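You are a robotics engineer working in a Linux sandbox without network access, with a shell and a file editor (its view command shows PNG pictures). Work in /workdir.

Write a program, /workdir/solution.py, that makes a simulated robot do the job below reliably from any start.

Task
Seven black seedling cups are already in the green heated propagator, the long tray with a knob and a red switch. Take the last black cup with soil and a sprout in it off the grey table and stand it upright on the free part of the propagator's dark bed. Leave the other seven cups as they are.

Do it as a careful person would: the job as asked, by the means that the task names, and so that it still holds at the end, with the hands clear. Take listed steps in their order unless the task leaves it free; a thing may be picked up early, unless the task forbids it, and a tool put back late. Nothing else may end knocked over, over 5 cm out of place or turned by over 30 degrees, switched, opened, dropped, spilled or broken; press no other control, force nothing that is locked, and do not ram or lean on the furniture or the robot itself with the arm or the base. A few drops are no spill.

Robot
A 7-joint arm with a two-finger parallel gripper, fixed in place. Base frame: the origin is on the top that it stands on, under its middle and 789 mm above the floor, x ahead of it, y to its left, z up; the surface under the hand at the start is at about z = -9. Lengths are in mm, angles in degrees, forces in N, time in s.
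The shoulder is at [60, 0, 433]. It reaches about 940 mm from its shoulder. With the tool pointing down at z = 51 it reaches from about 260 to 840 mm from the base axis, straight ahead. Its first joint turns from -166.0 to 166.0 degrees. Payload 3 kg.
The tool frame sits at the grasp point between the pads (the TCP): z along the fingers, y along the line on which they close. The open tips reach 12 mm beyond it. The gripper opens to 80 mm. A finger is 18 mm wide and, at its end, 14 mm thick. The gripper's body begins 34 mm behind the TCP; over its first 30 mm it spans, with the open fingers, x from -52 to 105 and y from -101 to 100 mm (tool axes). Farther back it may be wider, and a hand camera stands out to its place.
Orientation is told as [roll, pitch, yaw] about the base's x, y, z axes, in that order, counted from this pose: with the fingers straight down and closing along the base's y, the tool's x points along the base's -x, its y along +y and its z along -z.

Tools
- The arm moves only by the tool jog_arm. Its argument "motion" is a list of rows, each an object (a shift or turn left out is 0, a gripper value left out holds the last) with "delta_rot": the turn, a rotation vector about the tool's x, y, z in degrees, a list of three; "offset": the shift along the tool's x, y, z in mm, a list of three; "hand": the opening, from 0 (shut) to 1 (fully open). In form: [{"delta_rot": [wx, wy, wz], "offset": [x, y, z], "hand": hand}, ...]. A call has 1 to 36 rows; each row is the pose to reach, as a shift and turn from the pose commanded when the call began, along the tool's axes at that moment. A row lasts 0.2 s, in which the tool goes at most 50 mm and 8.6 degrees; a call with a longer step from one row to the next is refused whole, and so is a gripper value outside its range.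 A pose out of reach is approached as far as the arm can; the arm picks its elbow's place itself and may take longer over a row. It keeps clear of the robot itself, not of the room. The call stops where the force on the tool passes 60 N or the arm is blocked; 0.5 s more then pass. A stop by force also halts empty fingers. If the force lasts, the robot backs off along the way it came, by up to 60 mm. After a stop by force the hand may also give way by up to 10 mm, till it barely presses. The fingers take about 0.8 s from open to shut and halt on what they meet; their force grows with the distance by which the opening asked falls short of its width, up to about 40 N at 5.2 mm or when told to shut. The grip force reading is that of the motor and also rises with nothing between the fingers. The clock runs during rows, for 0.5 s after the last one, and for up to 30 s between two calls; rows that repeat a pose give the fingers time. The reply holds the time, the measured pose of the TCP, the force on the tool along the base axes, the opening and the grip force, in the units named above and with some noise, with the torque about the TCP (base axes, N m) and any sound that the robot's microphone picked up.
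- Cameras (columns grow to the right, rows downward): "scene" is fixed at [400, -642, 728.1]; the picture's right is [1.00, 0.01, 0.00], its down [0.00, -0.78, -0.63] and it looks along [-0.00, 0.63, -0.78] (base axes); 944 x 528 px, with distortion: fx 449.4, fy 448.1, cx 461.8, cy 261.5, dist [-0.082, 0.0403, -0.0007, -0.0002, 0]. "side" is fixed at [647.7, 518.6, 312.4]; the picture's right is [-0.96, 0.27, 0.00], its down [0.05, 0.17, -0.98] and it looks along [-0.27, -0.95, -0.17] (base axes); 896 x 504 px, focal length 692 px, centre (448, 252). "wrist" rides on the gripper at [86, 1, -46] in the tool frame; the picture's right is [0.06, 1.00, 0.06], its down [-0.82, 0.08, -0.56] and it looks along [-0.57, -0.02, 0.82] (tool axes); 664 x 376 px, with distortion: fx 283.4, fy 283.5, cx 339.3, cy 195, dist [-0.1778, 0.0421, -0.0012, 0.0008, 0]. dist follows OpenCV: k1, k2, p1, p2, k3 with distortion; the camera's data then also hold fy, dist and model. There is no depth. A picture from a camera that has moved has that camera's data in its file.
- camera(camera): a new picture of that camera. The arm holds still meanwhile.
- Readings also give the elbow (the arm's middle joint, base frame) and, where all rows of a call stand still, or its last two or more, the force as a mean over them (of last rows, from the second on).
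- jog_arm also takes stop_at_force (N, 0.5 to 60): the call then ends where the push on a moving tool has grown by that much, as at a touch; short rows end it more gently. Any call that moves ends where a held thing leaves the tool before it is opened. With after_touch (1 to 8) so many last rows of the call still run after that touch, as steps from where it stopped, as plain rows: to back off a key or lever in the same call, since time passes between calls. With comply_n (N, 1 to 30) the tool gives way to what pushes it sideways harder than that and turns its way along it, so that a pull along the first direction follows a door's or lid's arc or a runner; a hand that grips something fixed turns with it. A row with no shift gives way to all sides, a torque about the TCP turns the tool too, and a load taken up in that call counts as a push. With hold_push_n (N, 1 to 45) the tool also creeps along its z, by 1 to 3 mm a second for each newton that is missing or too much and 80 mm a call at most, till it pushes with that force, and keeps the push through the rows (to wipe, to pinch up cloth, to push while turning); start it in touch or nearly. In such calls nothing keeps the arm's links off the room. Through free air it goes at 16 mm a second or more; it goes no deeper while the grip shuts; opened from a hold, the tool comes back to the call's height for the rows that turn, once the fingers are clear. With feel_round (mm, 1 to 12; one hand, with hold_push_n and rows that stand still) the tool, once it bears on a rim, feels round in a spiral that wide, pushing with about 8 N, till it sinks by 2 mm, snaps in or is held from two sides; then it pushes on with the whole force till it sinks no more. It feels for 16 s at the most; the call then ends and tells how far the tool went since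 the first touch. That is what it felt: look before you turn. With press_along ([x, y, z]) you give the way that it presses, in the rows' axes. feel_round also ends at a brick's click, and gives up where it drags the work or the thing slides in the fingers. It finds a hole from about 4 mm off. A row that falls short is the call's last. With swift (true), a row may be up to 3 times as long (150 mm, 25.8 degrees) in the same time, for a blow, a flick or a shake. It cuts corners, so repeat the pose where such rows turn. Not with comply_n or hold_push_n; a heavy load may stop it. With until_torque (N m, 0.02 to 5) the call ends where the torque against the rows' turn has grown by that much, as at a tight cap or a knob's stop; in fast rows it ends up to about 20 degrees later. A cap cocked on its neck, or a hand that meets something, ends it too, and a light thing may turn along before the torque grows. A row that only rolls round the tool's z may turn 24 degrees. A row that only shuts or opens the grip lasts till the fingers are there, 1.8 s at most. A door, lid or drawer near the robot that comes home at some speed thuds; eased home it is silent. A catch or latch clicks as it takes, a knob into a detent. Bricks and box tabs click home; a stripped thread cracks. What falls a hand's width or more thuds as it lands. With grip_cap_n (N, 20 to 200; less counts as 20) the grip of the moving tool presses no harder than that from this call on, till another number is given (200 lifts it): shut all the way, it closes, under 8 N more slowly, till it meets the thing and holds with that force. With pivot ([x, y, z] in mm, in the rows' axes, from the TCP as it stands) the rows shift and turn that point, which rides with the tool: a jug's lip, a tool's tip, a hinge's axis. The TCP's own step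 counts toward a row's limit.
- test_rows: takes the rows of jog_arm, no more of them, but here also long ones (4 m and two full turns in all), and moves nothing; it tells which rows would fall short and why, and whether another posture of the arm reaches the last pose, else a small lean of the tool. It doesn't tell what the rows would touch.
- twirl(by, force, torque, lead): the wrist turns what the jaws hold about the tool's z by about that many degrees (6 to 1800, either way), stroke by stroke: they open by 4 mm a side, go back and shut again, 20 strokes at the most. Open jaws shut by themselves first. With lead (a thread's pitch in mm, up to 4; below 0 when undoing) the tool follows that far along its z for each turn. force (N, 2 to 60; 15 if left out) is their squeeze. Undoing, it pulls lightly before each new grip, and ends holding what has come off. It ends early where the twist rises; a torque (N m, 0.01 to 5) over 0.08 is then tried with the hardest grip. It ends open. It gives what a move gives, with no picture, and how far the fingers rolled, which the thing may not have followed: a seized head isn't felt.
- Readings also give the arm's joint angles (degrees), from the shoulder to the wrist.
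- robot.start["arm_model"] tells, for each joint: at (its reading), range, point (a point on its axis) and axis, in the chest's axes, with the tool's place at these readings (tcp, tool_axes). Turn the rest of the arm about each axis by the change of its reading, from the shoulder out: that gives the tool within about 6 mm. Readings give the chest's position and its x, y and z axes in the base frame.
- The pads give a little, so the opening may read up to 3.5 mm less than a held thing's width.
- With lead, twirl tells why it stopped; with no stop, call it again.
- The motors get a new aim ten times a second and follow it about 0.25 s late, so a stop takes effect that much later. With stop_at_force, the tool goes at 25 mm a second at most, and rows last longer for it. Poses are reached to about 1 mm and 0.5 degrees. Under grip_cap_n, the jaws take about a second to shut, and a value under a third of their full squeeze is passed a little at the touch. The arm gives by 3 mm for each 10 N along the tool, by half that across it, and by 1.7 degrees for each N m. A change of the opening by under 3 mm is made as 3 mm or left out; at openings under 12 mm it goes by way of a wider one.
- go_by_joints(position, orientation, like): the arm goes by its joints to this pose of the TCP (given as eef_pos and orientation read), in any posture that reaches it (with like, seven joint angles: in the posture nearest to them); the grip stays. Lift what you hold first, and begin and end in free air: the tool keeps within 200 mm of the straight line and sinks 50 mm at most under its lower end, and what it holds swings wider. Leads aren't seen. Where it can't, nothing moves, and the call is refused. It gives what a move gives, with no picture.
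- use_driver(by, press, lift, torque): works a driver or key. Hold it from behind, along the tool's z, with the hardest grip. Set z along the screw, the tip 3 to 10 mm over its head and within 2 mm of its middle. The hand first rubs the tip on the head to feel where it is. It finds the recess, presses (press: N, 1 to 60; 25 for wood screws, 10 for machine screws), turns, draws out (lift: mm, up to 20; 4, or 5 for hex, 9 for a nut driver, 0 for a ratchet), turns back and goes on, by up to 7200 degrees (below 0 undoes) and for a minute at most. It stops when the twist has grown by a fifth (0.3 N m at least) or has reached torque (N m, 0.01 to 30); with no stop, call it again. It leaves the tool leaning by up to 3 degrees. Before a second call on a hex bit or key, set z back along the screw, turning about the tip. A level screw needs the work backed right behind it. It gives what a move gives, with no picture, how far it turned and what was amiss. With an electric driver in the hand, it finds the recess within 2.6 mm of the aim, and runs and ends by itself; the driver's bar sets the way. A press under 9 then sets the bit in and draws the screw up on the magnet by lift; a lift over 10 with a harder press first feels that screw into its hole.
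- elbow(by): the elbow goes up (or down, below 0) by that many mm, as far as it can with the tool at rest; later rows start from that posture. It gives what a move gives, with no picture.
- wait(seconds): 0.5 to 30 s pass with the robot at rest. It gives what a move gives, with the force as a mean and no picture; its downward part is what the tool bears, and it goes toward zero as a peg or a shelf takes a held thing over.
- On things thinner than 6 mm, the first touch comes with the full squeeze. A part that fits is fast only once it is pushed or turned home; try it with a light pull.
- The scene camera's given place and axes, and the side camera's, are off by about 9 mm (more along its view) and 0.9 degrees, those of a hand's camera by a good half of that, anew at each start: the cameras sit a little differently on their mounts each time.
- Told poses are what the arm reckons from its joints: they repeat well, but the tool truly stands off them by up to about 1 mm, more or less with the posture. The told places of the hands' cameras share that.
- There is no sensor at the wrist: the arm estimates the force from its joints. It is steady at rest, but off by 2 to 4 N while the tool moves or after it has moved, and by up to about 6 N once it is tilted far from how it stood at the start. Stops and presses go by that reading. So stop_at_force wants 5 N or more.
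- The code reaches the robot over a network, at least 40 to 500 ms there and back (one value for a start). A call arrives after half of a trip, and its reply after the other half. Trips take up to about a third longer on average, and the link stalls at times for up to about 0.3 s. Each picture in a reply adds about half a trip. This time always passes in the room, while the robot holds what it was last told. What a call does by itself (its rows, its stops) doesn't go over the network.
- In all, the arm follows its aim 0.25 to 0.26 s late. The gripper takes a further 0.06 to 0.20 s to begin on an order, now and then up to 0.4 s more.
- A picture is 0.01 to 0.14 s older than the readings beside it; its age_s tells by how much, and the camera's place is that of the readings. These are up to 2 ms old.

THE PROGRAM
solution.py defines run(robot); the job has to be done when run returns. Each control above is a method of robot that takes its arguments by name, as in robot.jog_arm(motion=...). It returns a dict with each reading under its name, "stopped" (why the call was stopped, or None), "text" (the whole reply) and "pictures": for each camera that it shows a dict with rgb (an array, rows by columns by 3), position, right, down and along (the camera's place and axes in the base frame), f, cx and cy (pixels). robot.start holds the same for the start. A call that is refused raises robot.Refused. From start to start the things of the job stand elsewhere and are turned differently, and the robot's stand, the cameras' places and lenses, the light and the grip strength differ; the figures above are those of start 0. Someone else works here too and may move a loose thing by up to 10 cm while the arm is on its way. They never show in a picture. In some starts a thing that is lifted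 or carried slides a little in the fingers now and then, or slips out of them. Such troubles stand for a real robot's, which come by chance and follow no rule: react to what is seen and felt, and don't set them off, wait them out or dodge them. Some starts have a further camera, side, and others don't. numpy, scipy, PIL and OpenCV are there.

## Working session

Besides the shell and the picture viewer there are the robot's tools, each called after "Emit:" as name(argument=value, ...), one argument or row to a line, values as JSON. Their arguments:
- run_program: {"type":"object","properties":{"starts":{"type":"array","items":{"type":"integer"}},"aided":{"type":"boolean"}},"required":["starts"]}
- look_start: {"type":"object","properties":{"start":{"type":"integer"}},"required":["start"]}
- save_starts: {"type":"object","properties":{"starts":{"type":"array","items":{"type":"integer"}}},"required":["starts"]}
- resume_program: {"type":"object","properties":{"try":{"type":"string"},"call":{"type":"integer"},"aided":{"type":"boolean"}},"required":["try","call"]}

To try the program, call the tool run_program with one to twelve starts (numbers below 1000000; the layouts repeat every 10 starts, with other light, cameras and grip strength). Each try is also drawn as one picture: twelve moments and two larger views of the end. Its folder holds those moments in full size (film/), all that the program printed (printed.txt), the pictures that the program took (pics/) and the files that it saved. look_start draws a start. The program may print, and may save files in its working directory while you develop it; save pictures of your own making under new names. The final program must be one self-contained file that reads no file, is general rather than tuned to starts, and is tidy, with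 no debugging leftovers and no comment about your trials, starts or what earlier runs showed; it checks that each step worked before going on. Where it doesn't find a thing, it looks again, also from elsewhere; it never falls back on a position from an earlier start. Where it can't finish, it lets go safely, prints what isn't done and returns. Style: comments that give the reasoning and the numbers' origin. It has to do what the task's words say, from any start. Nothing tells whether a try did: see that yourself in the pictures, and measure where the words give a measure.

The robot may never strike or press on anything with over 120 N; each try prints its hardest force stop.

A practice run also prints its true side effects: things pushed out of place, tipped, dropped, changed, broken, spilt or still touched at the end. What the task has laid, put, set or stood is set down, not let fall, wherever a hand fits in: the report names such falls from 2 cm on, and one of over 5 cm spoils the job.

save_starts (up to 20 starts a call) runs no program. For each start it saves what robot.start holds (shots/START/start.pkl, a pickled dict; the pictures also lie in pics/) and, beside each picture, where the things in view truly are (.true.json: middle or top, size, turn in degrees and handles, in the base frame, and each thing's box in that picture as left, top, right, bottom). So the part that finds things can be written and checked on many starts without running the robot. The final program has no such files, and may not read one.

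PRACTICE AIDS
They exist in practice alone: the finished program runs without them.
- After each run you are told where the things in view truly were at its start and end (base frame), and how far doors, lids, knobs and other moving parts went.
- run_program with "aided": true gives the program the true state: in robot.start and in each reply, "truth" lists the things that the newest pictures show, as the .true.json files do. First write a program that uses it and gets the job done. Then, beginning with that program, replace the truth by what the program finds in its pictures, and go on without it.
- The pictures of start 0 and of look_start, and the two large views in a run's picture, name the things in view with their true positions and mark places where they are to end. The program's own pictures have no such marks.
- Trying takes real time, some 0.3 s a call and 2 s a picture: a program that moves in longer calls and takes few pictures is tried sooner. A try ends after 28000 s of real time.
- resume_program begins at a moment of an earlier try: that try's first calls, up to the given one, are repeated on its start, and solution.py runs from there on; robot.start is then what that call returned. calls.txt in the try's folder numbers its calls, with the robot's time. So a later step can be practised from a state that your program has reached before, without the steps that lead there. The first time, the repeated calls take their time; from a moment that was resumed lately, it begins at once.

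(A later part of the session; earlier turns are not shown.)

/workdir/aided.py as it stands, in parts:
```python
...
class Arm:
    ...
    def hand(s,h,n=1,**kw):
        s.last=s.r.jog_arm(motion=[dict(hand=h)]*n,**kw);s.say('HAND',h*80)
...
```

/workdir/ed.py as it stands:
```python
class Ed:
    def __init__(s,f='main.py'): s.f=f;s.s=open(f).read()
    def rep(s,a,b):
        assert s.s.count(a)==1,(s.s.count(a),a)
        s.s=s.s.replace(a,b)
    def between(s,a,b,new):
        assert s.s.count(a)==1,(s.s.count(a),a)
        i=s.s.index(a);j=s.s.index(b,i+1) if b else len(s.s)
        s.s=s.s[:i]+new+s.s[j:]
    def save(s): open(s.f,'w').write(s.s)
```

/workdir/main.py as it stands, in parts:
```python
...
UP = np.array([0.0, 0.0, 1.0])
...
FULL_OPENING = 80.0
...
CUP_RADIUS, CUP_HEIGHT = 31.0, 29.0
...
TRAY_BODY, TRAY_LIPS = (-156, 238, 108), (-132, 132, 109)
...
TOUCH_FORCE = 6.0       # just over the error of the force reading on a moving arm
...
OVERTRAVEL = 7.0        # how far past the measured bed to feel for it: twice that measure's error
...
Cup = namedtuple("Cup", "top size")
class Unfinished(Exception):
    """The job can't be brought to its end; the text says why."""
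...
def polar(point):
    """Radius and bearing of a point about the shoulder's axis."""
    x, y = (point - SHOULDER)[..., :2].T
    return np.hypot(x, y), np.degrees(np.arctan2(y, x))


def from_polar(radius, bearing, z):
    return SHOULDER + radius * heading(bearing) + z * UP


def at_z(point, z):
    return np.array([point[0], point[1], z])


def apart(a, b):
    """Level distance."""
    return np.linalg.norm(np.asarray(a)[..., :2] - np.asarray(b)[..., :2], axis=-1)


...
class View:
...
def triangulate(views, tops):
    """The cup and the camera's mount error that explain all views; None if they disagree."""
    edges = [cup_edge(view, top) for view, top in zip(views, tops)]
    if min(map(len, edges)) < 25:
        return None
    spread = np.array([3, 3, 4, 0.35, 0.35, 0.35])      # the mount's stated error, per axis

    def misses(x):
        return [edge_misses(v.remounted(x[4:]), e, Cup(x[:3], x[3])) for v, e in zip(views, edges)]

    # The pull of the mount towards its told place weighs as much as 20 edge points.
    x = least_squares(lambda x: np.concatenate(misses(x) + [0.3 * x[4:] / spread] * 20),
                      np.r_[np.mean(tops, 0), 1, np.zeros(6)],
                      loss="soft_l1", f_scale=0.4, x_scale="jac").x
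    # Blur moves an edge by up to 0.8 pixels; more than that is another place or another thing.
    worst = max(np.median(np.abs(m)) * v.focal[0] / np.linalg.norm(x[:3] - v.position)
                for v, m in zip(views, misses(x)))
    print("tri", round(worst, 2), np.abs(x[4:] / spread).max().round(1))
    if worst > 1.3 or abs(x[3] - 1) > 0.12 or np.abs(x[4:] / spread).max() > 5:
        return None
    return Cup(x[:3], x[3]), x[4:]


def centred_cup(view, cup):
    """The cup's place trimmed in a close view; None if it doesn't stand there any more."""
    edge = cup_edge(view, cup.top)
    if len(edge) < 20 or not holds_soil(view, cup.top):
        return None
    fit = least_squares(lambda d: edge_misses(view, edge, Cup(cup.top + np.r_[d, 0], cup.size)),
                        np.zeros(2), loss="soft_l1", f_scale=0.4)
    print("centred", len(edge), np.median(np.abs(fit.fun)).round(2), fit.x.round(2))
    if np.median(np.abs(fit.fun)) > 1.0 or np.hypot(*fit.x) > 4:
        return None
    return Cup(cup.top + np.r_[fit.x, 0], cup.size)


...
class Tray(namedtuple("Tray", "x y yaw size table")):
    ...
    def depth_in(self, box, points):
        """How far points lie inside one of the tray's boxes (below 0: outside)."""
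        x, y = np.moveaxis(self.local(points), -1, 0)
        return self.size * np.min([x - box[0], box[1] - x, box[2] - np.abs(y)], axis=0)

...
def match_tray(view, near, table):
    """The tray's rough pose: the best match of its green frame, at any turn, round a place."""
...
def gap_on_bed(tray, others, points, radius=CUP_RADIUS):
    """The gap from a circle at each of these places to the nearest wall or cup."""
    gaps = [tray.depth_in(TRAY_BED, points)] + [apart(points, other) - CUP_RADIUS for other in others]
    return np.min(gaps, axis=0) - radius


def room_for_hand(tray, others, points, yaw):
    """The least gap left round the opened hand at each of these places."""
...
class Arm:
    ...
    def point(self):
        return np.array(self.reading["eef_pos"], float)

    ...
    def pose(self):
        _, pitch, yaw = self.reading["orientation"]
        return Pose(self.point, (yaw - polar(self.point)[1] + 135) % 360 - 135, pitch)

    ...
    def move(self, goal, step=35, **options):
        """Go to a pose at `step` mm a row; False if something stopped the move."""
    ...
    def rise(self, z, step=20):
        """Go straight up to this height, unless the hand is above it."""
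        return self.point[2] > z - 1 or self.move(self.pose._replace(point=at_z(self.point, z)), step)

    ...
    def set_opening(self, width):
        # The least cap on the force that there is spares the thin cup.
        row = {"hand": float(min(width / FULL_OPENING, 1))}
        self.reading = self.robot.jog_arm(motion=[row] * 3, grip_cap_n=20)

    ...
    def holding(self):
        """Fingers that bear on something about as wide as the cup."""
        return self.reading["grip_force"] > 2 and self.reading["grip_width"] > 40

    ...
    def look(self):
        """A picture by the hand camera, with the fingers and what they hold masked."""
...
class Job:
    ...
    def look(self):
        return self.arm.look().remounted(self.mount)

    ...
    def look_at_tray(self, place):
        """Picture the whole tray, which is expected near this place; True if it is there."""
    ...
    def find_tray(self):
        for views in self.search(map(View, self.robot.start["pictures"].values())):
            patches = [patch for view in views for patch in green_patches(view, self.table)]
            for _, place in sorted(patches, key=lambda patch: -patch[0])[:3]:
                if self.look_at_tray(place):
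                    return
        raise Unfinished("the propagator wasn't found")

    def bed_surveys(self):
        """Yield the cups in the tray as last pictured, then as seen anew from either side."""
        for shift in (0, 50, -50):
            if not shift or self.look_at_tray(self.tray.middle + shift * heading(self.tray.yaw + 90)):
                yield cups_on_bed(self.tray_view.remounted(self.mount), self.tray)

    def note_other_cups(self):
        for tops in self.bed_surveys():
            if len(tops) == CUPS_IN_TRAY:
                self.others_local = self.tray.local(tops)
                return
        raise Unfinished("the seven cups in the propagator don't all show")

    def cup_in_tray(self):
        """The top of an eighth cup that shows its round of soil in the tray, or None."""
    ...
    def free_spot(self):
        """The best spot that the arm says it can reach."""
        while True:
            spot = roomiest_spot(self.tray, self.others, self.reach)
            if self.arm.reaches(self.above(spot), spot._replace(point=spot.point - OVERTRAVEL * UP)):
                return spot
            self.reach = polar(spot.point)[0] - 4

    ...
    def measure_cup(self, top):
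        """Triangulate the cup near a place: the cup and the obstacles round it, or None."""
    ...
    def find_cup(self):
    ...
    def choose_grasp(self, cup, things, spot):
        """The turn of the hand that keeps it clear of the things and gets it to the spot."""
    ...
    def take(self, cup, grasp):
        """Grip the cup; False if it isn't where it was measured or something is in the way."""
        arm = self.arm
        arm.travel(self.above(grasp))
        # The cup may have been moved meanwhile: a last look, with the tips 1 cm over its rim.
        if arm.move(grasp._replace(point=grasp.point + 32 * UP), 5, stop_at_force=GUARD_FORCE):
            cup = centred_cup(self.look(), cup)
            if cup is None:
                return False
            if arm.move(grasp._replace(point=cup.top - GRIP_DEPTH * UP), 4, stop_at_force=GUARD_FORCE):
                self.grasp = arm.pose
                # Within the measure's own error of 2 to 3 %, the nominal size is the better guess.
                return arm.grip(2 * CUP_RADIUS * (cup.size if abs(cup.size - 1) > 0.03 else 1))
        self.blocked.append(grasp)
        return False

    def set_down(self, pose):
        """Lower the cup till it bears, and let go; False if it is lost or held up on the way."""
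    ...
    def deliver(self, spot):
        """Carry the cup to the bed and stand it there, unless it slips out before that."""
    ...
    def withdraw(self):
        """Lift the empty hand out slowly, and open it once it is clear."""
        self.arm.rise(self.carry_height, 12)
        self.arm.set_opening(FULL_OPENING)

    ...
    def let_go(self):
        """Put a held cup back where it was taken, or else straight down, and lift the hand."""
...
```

```bash
cd /workdir && cat > e22.py <<'EOF'
from ed import Ed
import re
e=Ed()
e.between("    # Blur moves an edge by up to 0.8 pixels","        return None\n    return Cup(x[:3], x[3]), x[4:]",
"""    # Blur moves an edge by up to a pixel, 0.17 degrees; more means another place or another thing.
    worst = np.degrees(max(np.median(np.abs(m)) / np.linalg.norm(x[:3] - v.position)
                           for v, m in zip(views, misses(x))))
    print("tri", round(worst, 2), np.abs(x[4:] / spread).max().round(1))
    if worst > 0.28 or abs(x[3] - 1) > 0.12 or np.abs(x[4:] / spread).max() > 5:
""")
e.rep("if len(edge) < 20 or not holds_soil","if len(edge) < 15 or not holds_soil")
e.rep("with the tips 1 cm over its rim.","with the tips 15 mm over its rim.")
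e.rep("grasp.point + 32 * UP","grasp.point + 36 * UP")
e.save()
open("v5_debug.py","w").write(e.s)
e.s=re.sub(r'^ *print\(("end"|"down"|"LOST"|"cup"|"tri"|"centred"|self\.arm\.reading).*\n','',e.s,flags=re.M)
e.save()
EOF
python3 e22.py && grep -n "print" main.py; awk 'length>110{print FILENAME":"FNR": "length": "$0}' main.py; python3 -m pyflakes main.py 2>&1 | head; sed -n '/^class Job/,$p' main.py
```

```text
572:            print("The cup was heard to crack in the grip.")
897:        print("The cup stands on the propagator's bed.")
899:        print(f"Not done: the cup isn't known to stand on the propagator's bed, as {trouble}.")
main.py:474: 112:         room = np.minimum(gap_on_bed(tray, others, points), room_for_hand(tray, others, points, bearing + turn))
main.py:543: 112:         for leg in [p._replace(point=at_z(p.point, height)) for p in ends if p.point[2] < height - 40] + [goal]:
main.py:598: 116:             hidden |= np.linalg.norm(np.cross(self.sight, middle), axis=2) < 44 * np.linalg.norm(self.sight, axis=2)
python3.13: No module named pyflakes
class Job:
    def __init__(self, robot):
        self.robot, self.arm = robot, Arm(robot)
        self.table = TABLE_GUESS
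        self.mount = np.zeros(6)    # the hand camera's error
        self.reach = 848.0          # the farthest spot to consider
        self.tray = None
        self.tray_view = None       # the last picture of the whole tray, as its camera told it
        self.others_local = None    # the cups that were in the tray, in its axes
        self.grasp = None           # the pose in which the cup was taken
        self.blocked = []           # grasps on the way to which the hand met something

    @property
    def carry_height(self):
        """The held cup's foot clears the tall things by 8 mm."""
        return self.table + TALL + 8 + CUP_HEIGHT - GRIP_DEPTH

    @property
    def others(self):
        return self.tray.world(self.others_local, BED_HEIGHT + CUP_HEIGHT)

    def above(self, pose):
        return pose._replace(point=at_z(pose.point, self.carry_height))

    def look(self):
        return self.arm.look().remounted(self.mount)

    def search(self, at_hand=()):
        """Yield lists of views: those at hand, the fixed cameras, then a sweep of the hand."""
        def fixed():
            return [View(self.robot.camera(camera=name)["pictures"][name])
                    for name in self.robot.start["pictures"] if name != "wrist"]

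        yield list(at_hand)
        yield fixed()
        bearings = np.arange(-120, 121, 40) * (1 if polar(self.arm.point)[1] < 0 else -1)
        for lean, sweep in ((35, bearings), (5, bearings[::-1])):    # looking down, then outward
            for bearing in sweep:
                self.arm.travel(Pose(from_polar(430, bearing, LOOK_HEIGHT), 0, lean))
                self.arm.tidy_posture()
                yield [self.look()]
            yield fixed()       # the arm hides other things by now

    # -- the tray

    def look_at_tray(self, place):
        """Picture the whole tray, which is expected near this place; True if it is there."""
        tray = self.tray
        for _ in range(3):
            # The tray fits the picture best along its width. Staying short of its middle
            # keeps the hand from the wall and the lamp.
            radius, bearing = polar(place)
            turn = (tray.yaw - bearing + 90) % 180 if tray else 90
            self.arm.travel(Pose(from_polar(np.clip(radius - 80, 430, 740), bearing, LOOK_HEIGHT), turn, 20))
            self.arm.tidy_posture()
            told = self.arm.look()
            view = told.remounted(self.mount)
            tray = fit_tray(view, match_tray(view, place, self.table))
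            if tray is None:
                return False
            if share_in_view(view, tray) > 0.9:
                self.tray, self.tray_view = tray, told
                return True
            place = tray.middle
        return False

    def find_tray(self):
        for views in self.search(map(View, self.robot.start["pictures"].values())):
            patches = [patch for view in views for patch in green_patches(view, self.table)]
            for _, place in sorted(patches, key=lambda patch: -patch[0])[:3]:
                if self.look_at_tray(place):
                    return
        raise Unfinished("the propagator wasn't found")

    def bed_surveys(self):
        """Yield the cups in the tray as last pictured, then as seen anew from either side."""
        for shift in (0, 50, -50):
            if not shift or self.look_at_tray(self.tray.middle + shift * heading(self.tray.yaw + 90)):
                yield cups_on_bed(self.tray_view.remounted(self.mount), self.tray)

    def note_other_cups(self):
        for tops in self.bed_surveys():
            if len(tops) == CUPS_IN_TRAY:
                self.others_local = self.tray.local(tops)
                return
        raise Unfinished("the seven cups in the propagator don't all show")

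    def cup_in_tray(self):
        """The top of an eighth cup that shows its round of soil in the tray, or None."""
        if not self.look_at_tray(self.tray.middle):
            self.find_tray()
        for tops in self.bed_surveys():
            new = [top for top in tops if apart(top, self.others).min() > CUP_RADIUS]
            if len(new) == 1:
                return new[0]
        return None

    def free_spot(self):
        """The best spot that the arm says it can reach."""
        while True:
            spot = roomiest_spot(self.tray, self.others, self.reach)
            if self.arm.reaches(self.above(spot), spot._replace(point=spot.point - OVERTRAVEL * UP)):
                return spot
            self.reach = polar(spot.point)[0] - 4

    # -- the cup

    def loose_cups(self, view):
        """The soil cups in a view that stand outside the tray."""
        return [(match, top) for match, top in soil_cups(view, self.table)
                if self.tray.depth_in(TRAY_BODY, top) < -15]

    def viewpoints(self, top):
        """Two high poses side by side, then low ones from one side, above and the other side.

        Turning the hand between them is what parts the mount's error from the cup's place.
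        Where the cup is near the robot they stay farther out, so that the arm doesn't fold up.
        """
        radius, bearing = polar(top)
        # The high views aim 80 mm past the cup, or the fingers would hide what stands behind it.
        poses = [self.arm.aimed(top + 80 * heading(bearing) + side * heading(bearing + 90), 420, 0,
                                np.interp(radius, [300, 700], [38, 5])) for side in (-80, 80)]
        poses += [self.arm.aimed(top, 230, turn, lean) for turn, lean in ((-75, 5), (0, 38), (75, 5))]
        for pose in poses:
            radius, bearing = polar(pose.point)
            yield pose._replace(point=from_polar(np.clip(radius, 350, 740), bearing,
                                                 max(pose.point[2], self.carry_height)))

    def measure_cup(self, top):
        """Triangulate the cup near a place: the cup and the obstacles round it, or None."""
        for _ in range(3):      # anew, if it is moved in between
            views, tops = [], []
            for pose in self.viewpoints(top):
                self.arm.travel(pose)
                view = self.arm.look()
                # Someone may have moved it by 10 cm, and a fixed camera errs by up to 6 cm.
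                seen = min((t for _, t in self.loose_cups(view) if apart(t, top) < 170),
                           key=lambda t: apart(t, top), default=None)
                if not views:
                    if seen is None:
                        return None
                    self.arm.tidy_posture()
                # The mount and the table's height explain up to 25 mm between two views.
                moved = seen is None or apart(seen, top) > (25 if views else 45)
                top = top if seen is None else seen
                if moved:
                    break
                views.append(view)
                tops.append(seen)
            else:
                fit = triangulate(views, tops)
                if fit and abs(fit[0].top[2] - top[2]) < 25:
                    cup, mount = fit
                    self.calibrate(cup, mount)
                    pair = [view.remounted(mount) for view in views[:2]]
                    return cup, obstacles(pair, cup.top, self.table)
        return None

    def calibrate(self, cup, mount):
        """Take over the mount's error and the table's height, and measure the tray with them."""
        self.mount, self.table = mount, cup.top[2] - cup.size * CUP_HEIGHT
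        tray = self.tray._replace(table=self.table)
        self.tray = fit_tray(self.tray_view.remounted(mount), tray) or tray
        self.note_other_cups()

    def find_cup(self):
        for views in self.search():
            sightings = [sighting for view in views for sighting in self.loose_cups(view)]
            tried = []
            for _, top in sorted(sightings, key=lambda sighting: -sighting[0]):
                if 200 < polar(top)[0] < 850 and all(apart(top, other) > 80 for other in tried):
                    tried.append(top)
                    found = self.measure_cup(top)
                    if found:
                        return found
        raise Unfinished("no upright cup with soil was found on the table")

    def choose_grasp(self, cup, things, spot):
        """The turn of the hand that keeps it clear of the things and gets it to the spot."""
        things = np.concatenate([things, box_points(*STAND_PLATE)])

        def cost(grasp):
            met = sum(np.cos(np.radians(grasp.turn - other.turn)) ** 4 for other in self.blocked
                      if apart(other.point, grasp.point) < 5)
            return crowding(grasp, things) + 300 * met + abs(grasp.turn) / 10

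        grasps = [Pose(cup.top - GRIP_DEPTH * UP, turn, spot.lean) for turn in range(-90, 196, 15)]
        for grasp in sorted(grasps, key=cost):
            if self.arm.reaches(self.above(grasp), grasp, self.above(grasp), self.above(spot), spot):
                return grasp
        raise Unfinished("the hand can't get at the cup")

    def take(self, cup, grasp):
        """Grip the cup; False if it isn't where it was measured or something is in the way."""
        arm = self.arm
        arm.travel(self.above(grasp))
        # The cup may have been moved meanwhile: a last look, with the tips 15 mm over its rim.
        if arm.move(grasp._replace(point=grasp.point + 36 * UP), 5, stop_at_force=GUARD_FORCE):
            cup = centred_cup(self.look(), cup)
            if cup is None:
                return False
            if arm.move(grasp._replace(point=cup.top - GRIP_DEPTH * UP), 4, stop_at_force=GUARD_FORCE):
                self.grasp = arm.pose
                # Within the measure's own error of 2 to 3 %, the nominal size is the better guess.
                return arm.grip(2 * CUP_RADIUS * (cup.size if abs(cup.size - 1) > 0.03 else 1))
        self.blocked.append(grasp)
        return False

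    def set_down(self, pose):
        """Lower the cup till it bears, and let go; False if it is lost or held up on the way."""
        arm = self.arm
        # The cup can hang up to 18 mm lower than it was gripped before it leaves the pads.
        if not (arm.move(self.above(pose))
                and arm.move(pose._replace(point=pose.point + 22 * UP), 5, stop_at_force=GUARD_FORCE)):
            return False
        touched = np.inf
        for _ in range(4):
            free = arm.move(pose._replace(point=pose.point - OVERTRAVEL * UP), 1.2, stop_at_force=TOUCH_FORCE)
            if not arm.holding():
                return False
            # An early touch is believed when it comes twice at the same height.
            if free or arm.point[2] < pose.point[2] + 2.5 or arm.point[2] > touched - 1.5:
                arm.set_opening(arm.reading["grip_width"] + 15)
                return True
            touched = arm.point[2]
        return False

    def deliver(self, spot):
        """Carry the cup to the bed and stand it there, unless it slips out before that."""
        arm = self.arm
        for _ in range(4):
            # From 60 mm short of the spot, the tray's end wall shows past the held cup.
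            radius, bearing = polar(spot.point)
            halt = spot._replace(point=from_polar(radius - 60, bearing, self.carry_height))
            if arm.rise(self.carry_height) and arm.holding() and arm.move(halt) and arm.holding():
                view = self.look()
                tray = (fit_tray(view, self.tray, scale=False)
                        or fit_tray(view, match_tray(view, self.tray.middle, self.table), scale=False))
                if tray is None:
                    raise Unfinished("the propagator isn't where it was")
                self.tray = tray
                spot = self.free_spot()._replace(lean=spot.lean)
                if self.set_down(spot):
                    return
            if not arm.holding():
                return
        raise Unfinished("something is in the way to the bed")

    def withdraw(self):
        """Lift the empty hand out slowly, and open it once it is clear."""
        self.arm.rise(self.carry_height, 12)
        self.arm.set_opening(FULL_OPENING)

    def do(self):
        self.arm.set_opening(FULL_OPENING)
        self.find_tray()
        self.note_other_cups()
        found = None
        for _ in range(6):
            cup, things = found or self.find_cup()
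            spot = self.free_spot()
            grasp = self.choose_grasp(cup, things, spot)
            if self.take(cup, grasp):
                self.deliver(spot)
            self.withdraw()
            # Whether it was set down, missed or lost, the cup is now near the hand.
            near = at_z(self.arm.point, self.table + CUP_HEIGHT)
            top = self.cup_in_tray() if self.tray.depth_in(TRAY_BODY, near) > -60 else None
            if top is not None:
                # Soil up means upright, unless it leans on something. The soil's round gives
                # its place to 6 mm.
                if gap_on_bed(self.tray, self.others, top) < -6:
                    raise Unfinished("it leans on the wall or on another cup")
                return
            found = self.measure_cup(near)
        raise Unfinished("the cup couldn't be brought to the bed")

    def let_go(self):
        """Put a held cup back where it was taken, or else straight down, and lift the hand."""
        arm = self.arm
        if self.grasp and arm.holding() and not (arm.rise(self.carry_height) and self.set_down(self.grasp)):
            below = at_z(arm.point, self.grasp.point[2] - OVERTRAVEL)
            if arm.holding():
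                arm.move(arm.pose._replace(point=below), 3, stop_at_force=TOUCH_FORCE)
            arm.set_opening(FULL_OPENING)
        self.withdraw()


def run(robot):
    job = Job(robot)
    try:
        job.do()
        print("The cup stands on the propagator's bed.")
    except (Unfinished, robot.Refused) as trouble:
        print(f"Not done: the cup isn't known to stand on the propagator's bed, as {trouble}.")
        job.let_go()
```

```bash
cd /workdir && cat > e23.py <<'EOF'
from ed import Ed
e=Ed()
e.rep("""        room = np.minimum(gap_on_bed(tray, others, points), room_for_hand(tray, others, points, bearing + turn))
""","""        room = np.minimum(gap_on_bed(tray, others, points),
                          room_for_hand(tray, others, points, bearing + turn))
""")
e.rep("""        for leg in [p._replace(point=at_z(p.point, height)) for p in ends if p.point[2] < height - 40] + [goal]:
""","""        corners = [end._replace(point=at_z(end.point, height)) for end in ends if end.point[2] < height - 40]
        for leg in corners + [goal]:
""")
e.rep("""            hidden |= np.linalg.norm(np.cross(self.sight, middle), axis=2) < 44 * np.linalg.norm(self.sight, axis=2)
""","""            unit = self.sight / np.linalg.norm(self.sight, axis=2, keepdims=True)
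            hidden |= np.linalg.norm(np.cross(unit, middle), axis=2) < 44
""")
e.between("    def deliver(self, spot):","    def withdraw(self):",'''    def deliver(self, spot):
        """Carry the cup to the bed and stand it there.

        This ends early if the cup slips out, and with the cup still held if the tray is
        out of sight or the way down is blocked.
        """
        arm = self.arm
        for _ in range(3):      # a slide in the fingers can stop a move, too
            # From 60 mm short of the spot, the tray's end wall shows past the held cup.
            radius, bearing = polar(spot.point)
            halt = spot._replace(point=from_polar(radius - 60, bearing, self.carry_height))
            if arm.rise(self.carry_height) and arm.holding() and arm.move(halt) and arm.holding():
                view = self.look()
                tray = (fit_tray(view, self.tray, scale=False)
                        or fit_tray(view, match_tray(view, self.tray.middle, self.table), scale=False))
                if tray is None:
                    return
                self.tray = tray
                spot = self.free_spot()._replace(lean=spot.lean)
                if self.set_down(spot):
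                    return
            if not arm.holding():
                return

''')
e.between("    def do(self):","\n\ndef run(robot)",'''    def let_go(self):
        """Put a held cup back where it was taken, or else straight down, and lift the hand."""
        arm = self.arm
        if self.grasp and arm.holding() and not (arm.rise(self.carry_height) and self.set_down(self.grasp)):
            if arm.holding():
                below = at_z(arm.point, self.grasp.point[2] - OVERTRAVEL)
                arm.move(arm.pose._replace(point=below), 3, stop_at_force=TOUCH_FORCE)
            arm.set_opening(FULL_OPENING)
        self.withdraw()

    def do(self):
        self.arm.set_opening(FULL_OPENING)
        self.find_tray()
        self.note_other_cups()
        near = None
        for _ in range(6):
            cup, things = (near is not None and self.measure_cup(near)) or self.find_cup()
            spot = self.free_spot()
            if self.take(cup, self.choose_grasp(cup, things, spot)):
                self.deliver(spot)
            undelivered = self.arm.holding()
            self.let_go()
            # Whether it was set down, missed or lost, the cup is now near the hand.
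            near = at_z(self.arm.point, self.table + CUP_HEIGHT)
            if undelivered:         # the tray isn't as it was measured
                self.find_tray()
                self.note_other_cups()
            elif self.tray.depth_in(TRAY_BODY, near) > -60 and self.cup_in_tray():
                return
        raise Unfinished("the cup couldn't be brought to the bed")
''')
e.between("    def cup_in_tray(self):","    def free_spot(self):",'''    def cup_in_tray(self):
        """Whether an eighth cup stands in the tray."""
        if not self.look_at_tray(self.tray.middle):
            self.find_tray()
        for tops in self.bed_surveys():
            new = [top for top in tops if apart(top, self.others).min() > CUP_RADIUS]
            if len(new) == 1:
                # Soil up means upright, unless it leans on something. The round of soil
                # gives its place to 6 mm.
                if gap_on_bed(self.tray, self.others, new[0]) < -6:
                    raise Unfinished("it leans on the wall or on another cup")
                return True
        return False

''')
e.save()
EOF
python3 e23.py && cat > back_harness.py <<'EOF'

_run = run
def run(robot):
    global fit_tray
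    st = {"n": 0}
    _fit = fit_tray
    def fit(view, tray, scale=True):
        if not scale:
            st["n"] += 1
            if st["n"] <= 2:
                print("hide tray"); return None
        return _fit(view, tray, scale)
    fit_tray = fit
    _grip = Arm.grip
    def grip(self, w):
        r = _grip(self, w); print("grip", r, round(w, 1), self.reading["grip_width"], self.reading["grip_force"], self.point); return r
    Arm.grip = grip
    _run(robot)
EOF
cat main.py back_harness.py > solution.py
```

```text
(no output)
```

Emit:
run_program(
  starts=[144,155],
  aided=true,
)

```text
start 144: the program ran to its end; ended at 169 s after 79 calls; force stops 0; side effects: none; picture: runs/030_start144/film.png
truly, at the start (base frame, mm): dark sprout seedling cup middle [97.0, -315.0, 12.0], turned -8.0 degrees; propagator bed top [196.0, 471.0, 20.0], turned -87.0 degrees; desk fan vanes middle [536.0, 341.0, 188.0], turned to 0.0 degrees (shut 0.0, open 180.0); desk fan speed dial middle [527.0, 336.0, 45.0], turned to 0.0 degrees (shut 0.0, open 120.0); desk fan middle [581.0, 368.0, 141.0], turned -59.0 degrees; thermostat dial middle [194.0, 271.0, 55.0], turned to 0.0 degrees (shut 0.0, open 270.0); seedling cup middle [252.0, 449.0, 34.0], turned -87.0 degrees; heated propagator middle [198.0, 431.0, 25.0], turned -87.0 degrees; cabbage drawer middle [642.0, 192.0, 91.0], slid to 0.0 (shut 0.0, open 83.0); propagator switch middle [132.0, 267.0, 51.0], turned to -12.0 degrees (shut -12.0, open 12.0); seedling cup middle [249.0, 514.0, 34.0], turned -87.0 degrees; seedling cup middle [195.0, 481.0, 34.0], turned -87.0 degrees; kale drawer middle [642.0, 192.0, 26.0], slid to 0.0 (shut 0.0, open 83.0); radish drawer middle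 [647.0, 94.0, 91.0], slid to 0.0 (shut 0.0, open 83.0); seedling cup middle [245.0, 579.0, 34.0], turned -87.0 degrees; seedling cup middle [192.0, 546.0, 34.0], turned -87.0 degrees
truly, at the end (base frame, mm): dark sprout seedling cup middle [186.0, 386.0, 34.0], turned 145.0 degrees; propagator bed top [196.0, 471.0, 20.0], turned -87.0 degrees; seedling cup middle [195.0, 481.0, 34.0], turned -87.0 degrees; seedling cup middle [252.0, 449.0, 34.0], turned -87.0 degrees; thermostat dial middle [194.0, 271.0, 55.0], turned to 0.0 degrees (shut 0.0, open 270.0); heated propagator middle [198.0, 431.0, 25.0], turned -87.0 degrees; seedling cup middle [139.0, 508.0, 34.0], turned -87.0 degrees; propagator switch middle [132.0, 267.0, 51.0], turned to -12.0 degrees (shut -12.0, open 12.0); seedling cup middle [249.0, 514.0, 34.0], turned -87.0 degrees; propagator pointer middle [275.0, 275.0, 47.0], turned to 0.0 degrees (shut -125.0, open 125.0); seedling cup middle [192.0, 546.0, 34.0], turned -87.0 degrees; seedling cup middle [135.0, 573.0, 34.0], turned -87.0 degrees; seedling cup middle [245.0, 579.0, 34.0], turned -87.0 degrees; desk fan vanes middle [536.0, 341.0, 188.0], turned to 0.0 degrees (shut 0.0, open 180.0); grow lamp switch middle [284.0, 789.0, 284.0], turned to -12.0 degrees (shut -12.0, open 12.0); desk fan speed dial middle [527.0, 336.0, 45.0], turned to 0.0 degrees (shut 0.0, open 120.0)
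truly, parts that move: desk fan vanes turns from 0 (shut) to 180 (open) degrees: 0 at the start, 0 to 0 on the way, 0 at the end; desk fan speed dial turns from 0 (shut) to 120 (open) degrees: 0 at the start, 0 to 0 on the way, 0 at the end; thermostat dial turns from 0 (shut) to 270 (open) degrees: 0 at the start, 0 to 0 on the way, 0 at the end; cabbage drawer slides from 0 (shut) to 83 (open) mm: 0 at the start, 0 to 0 on the way, 0 at the end; propagator switch turns from -12 (shut) to 12 (open) degrees: -12 at the start, -12 to -12 on the way, -12 at the end; kale drawer slides from 0 (shut) to 83 (open) mm: 0 at the start, 0 to 0 on the way, 0 at the end; radish drawer slides from 0 (shut) to 83 (open) mm: 0 at the start, 0 to 0 on the way, 0 at the end; grow lamp switch turns from -12 (shut) to 12 (open) degrees: -12 at the start, -12 to -12 on the way, -12 at the end
grip True 62.0 56.4 12.9 [  97.7 -315.3   20.4]
hide tray
hide tray
grip True 62.0 56.0 13.3 [  98.7 -315.5   19.2]
The cup stands on the propagator's bed.

start 155: the program ran to its end; ended at 140 s after 71 calls; force stops 0; side effects: none; picture: runs/030_start155/film.png
truly, at the start (base frame, mm): dark sprout seedling cup middle [393.0, 223.0, 13.0], turned 12.0 degrees; propagator bed top [832.0, 522.0, 20.0], turned -132.0 degrees; lettuce drawer middle [761.0, -82.0, 92.0], slid to 0.0 (shut 0.0, open 83.0); damp paper round middle [625.0, -194.0, 3.0], its own corners [[623.0, -156.0, 3.0], [587.0, -196.0, 3.0], [627.0, -231.0, 3.0], [663.0, -192.0, 3.0]], 100% lying open; petri dish middle [625.0, -194.0, 5.0], turned -132.0 degrees; tweezer arm middle [390.0, -209.0, 3.0], turned to -0.0 degrees (shut 0.0, open 8.0); basil drawer middle [761.0, -82.0, 27.0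], slid to 0.0 (shut 0.0, open 83.0); sprouts plant label middle [512.0, -267.0, -1.0], turned -134.0 degrees; tweezers middle [380.0, -218.0, 3.0], turned 93.0 degrees; kale plant label middle [528.0, -289.0, -1.0], turned -133.0 degrees; seed packet middle [546.0, 160.0, 2.0], its own corners [[560.0, 223.0, 0.0], [485.0, 183.0, 0.0], [533.0, 100.0, 4.0], [609.0, 132.0, 4.0]], 100% lying open; leek plant label middle [544.0, -312.0, -1.0], turned -132.0 degrees; damp paper towel middle [302.0, -123.0, -1.0], its own corners [[296.0, -44.0, -1.0], [221.0, -148.0, -1.0], [306.0, -204.0, -1.0], [382.0, -98.0, -1.0]], 100% lying open; radish drawer middle [848.0, -38.0, 92.0], slid to 0.0 (shut 0.0, open 83.0); lab beaker middle [737.0, 130.0, 46.0], turned 89.0 degrees; seed chest middle [850.0, -41.0, 67.0], turned -153.0 degrees
truly, at the end (base frame, mm): dark sprout seedling cup middle [750.0, 466.0, 35.0], turned -168.0 degrees; propagator bed top [832.0, 522.0, 20.0], turned -132.0 degrees; thermostat dial middle [689.0, 381.0, 55.0], turned to 0.0 degrees (shut 0.0, open 270.0); propagator switch middle [642.0, 423.0, 52.0], turned to -12.0 degrees (shut -12.0, open 12.0); heated propagator middle [805.0, 492.0, 25.0], turned -132.0 degrees; seedling cup middle [856.0, 466.0, 35.0], turned -132.0 degrees; seedling cup middle [839.0, 529.0, 35.0], turned -132.0 degrees; seedling cup middle [818.0, 588.0, 35.0], turned -132.0 degrees; jar lid middle [580.0, 697.0, 92.0], turned -95.0 degrees; seedling cup middle [900.0, 515.0, 35.0], turned -132.0 degrees; desk fan vanes middle [980.0, 190.0, 189.0], turned to 0.0 degrees (shut 0.0, open 180.0); seedling cup middle [882.0, 577.0, 35.0], turned -132.0 degrees; lab beaker middle [737.0, 130.0, 46.0], turned 89.0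 degrees; seedling cup middle [861.0, 636.0, 35.0], turned -132.0 degrees; bean seed jar middle [580.0, 697.0, 47.0], turned -95.0 degrees; seedling cup middle [943.0, 563.0, 35.0], turned -132.0 degrees
truly, parts that move: lettuce drawer slides from 0 (shut) to 83 (open) mm: 0 at the start, 0 to 0 on the way, 0 at the end; tweezer arm turns from 0 (shut) to 8 (open) degrees: -0 at the start, -0 to -0 on the way, -0 at the end; basil drawer slides from 0 (shut) to 83 (open) mm: 0 at the start, 0 to 0 on the way, 0 at the end; radish drawer slides from 0 (shut) to 83 (open) mm: 0 at the start, 0 to 0 on the way, 0 at the end; thermostat dial turns from 0 (shut) to 270 (open) degrees: 0 at the start, 0 to 0 on the way, 0 at the end; propagator switch turns from -12 (shut) to 12 (open) degrees: -12 at the start, -12 to -12 on the way, -12 at the end; desk fan vanes turns from 0 (shut) to 180 (open) degrees: 0 at the start, 0 to 0 on the way, 0 at the end; propagator pointer turns from -125 (shut) to 125 (open) degrees: 0 at the start, 0 to 0 on the way, 0 at the end
grip True 62.0 57.7 13.2 [392.3 223.   20.5]
hide tray
hide tray
grip True 62.0 57.4 11.5 [392.5 224.1  21.6]
The cup stands on the propagator's bed.
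```

```bash
cd /workdir && python3 - <<'EOF'
from ed import Ed
e=Ed()
e.rep('''self.reading["grip_force"] > 2 and self.reading["grip_width"] > 40''','''self.reading["grip_force"] > 2 and 40 < self.reading["grip_width"] < 2.2 * CUP_RADIUS''')
e.save()
import ast,re
src=open('main.py').read()
t=ast.parse(src)
names=[n.name for n in ast.walk(t) if isinstance(n,(ast.FunctionDef,ast.ClassDef))]+[x.id for n in t.body if isinstance(n,ast.Assign) for tg in n.targets for x in ast.walk(tg) if isinstance(x,ast.Name)]
print([n for n in names if len(re.findall(r'\b'+n+r'\b',src))<2])
EOF
cp main.py solution.py; grep -n -i -E "start [0-9]|trial|earlier|runs? |truth|open\(" solution.py
```

```text
[]
```

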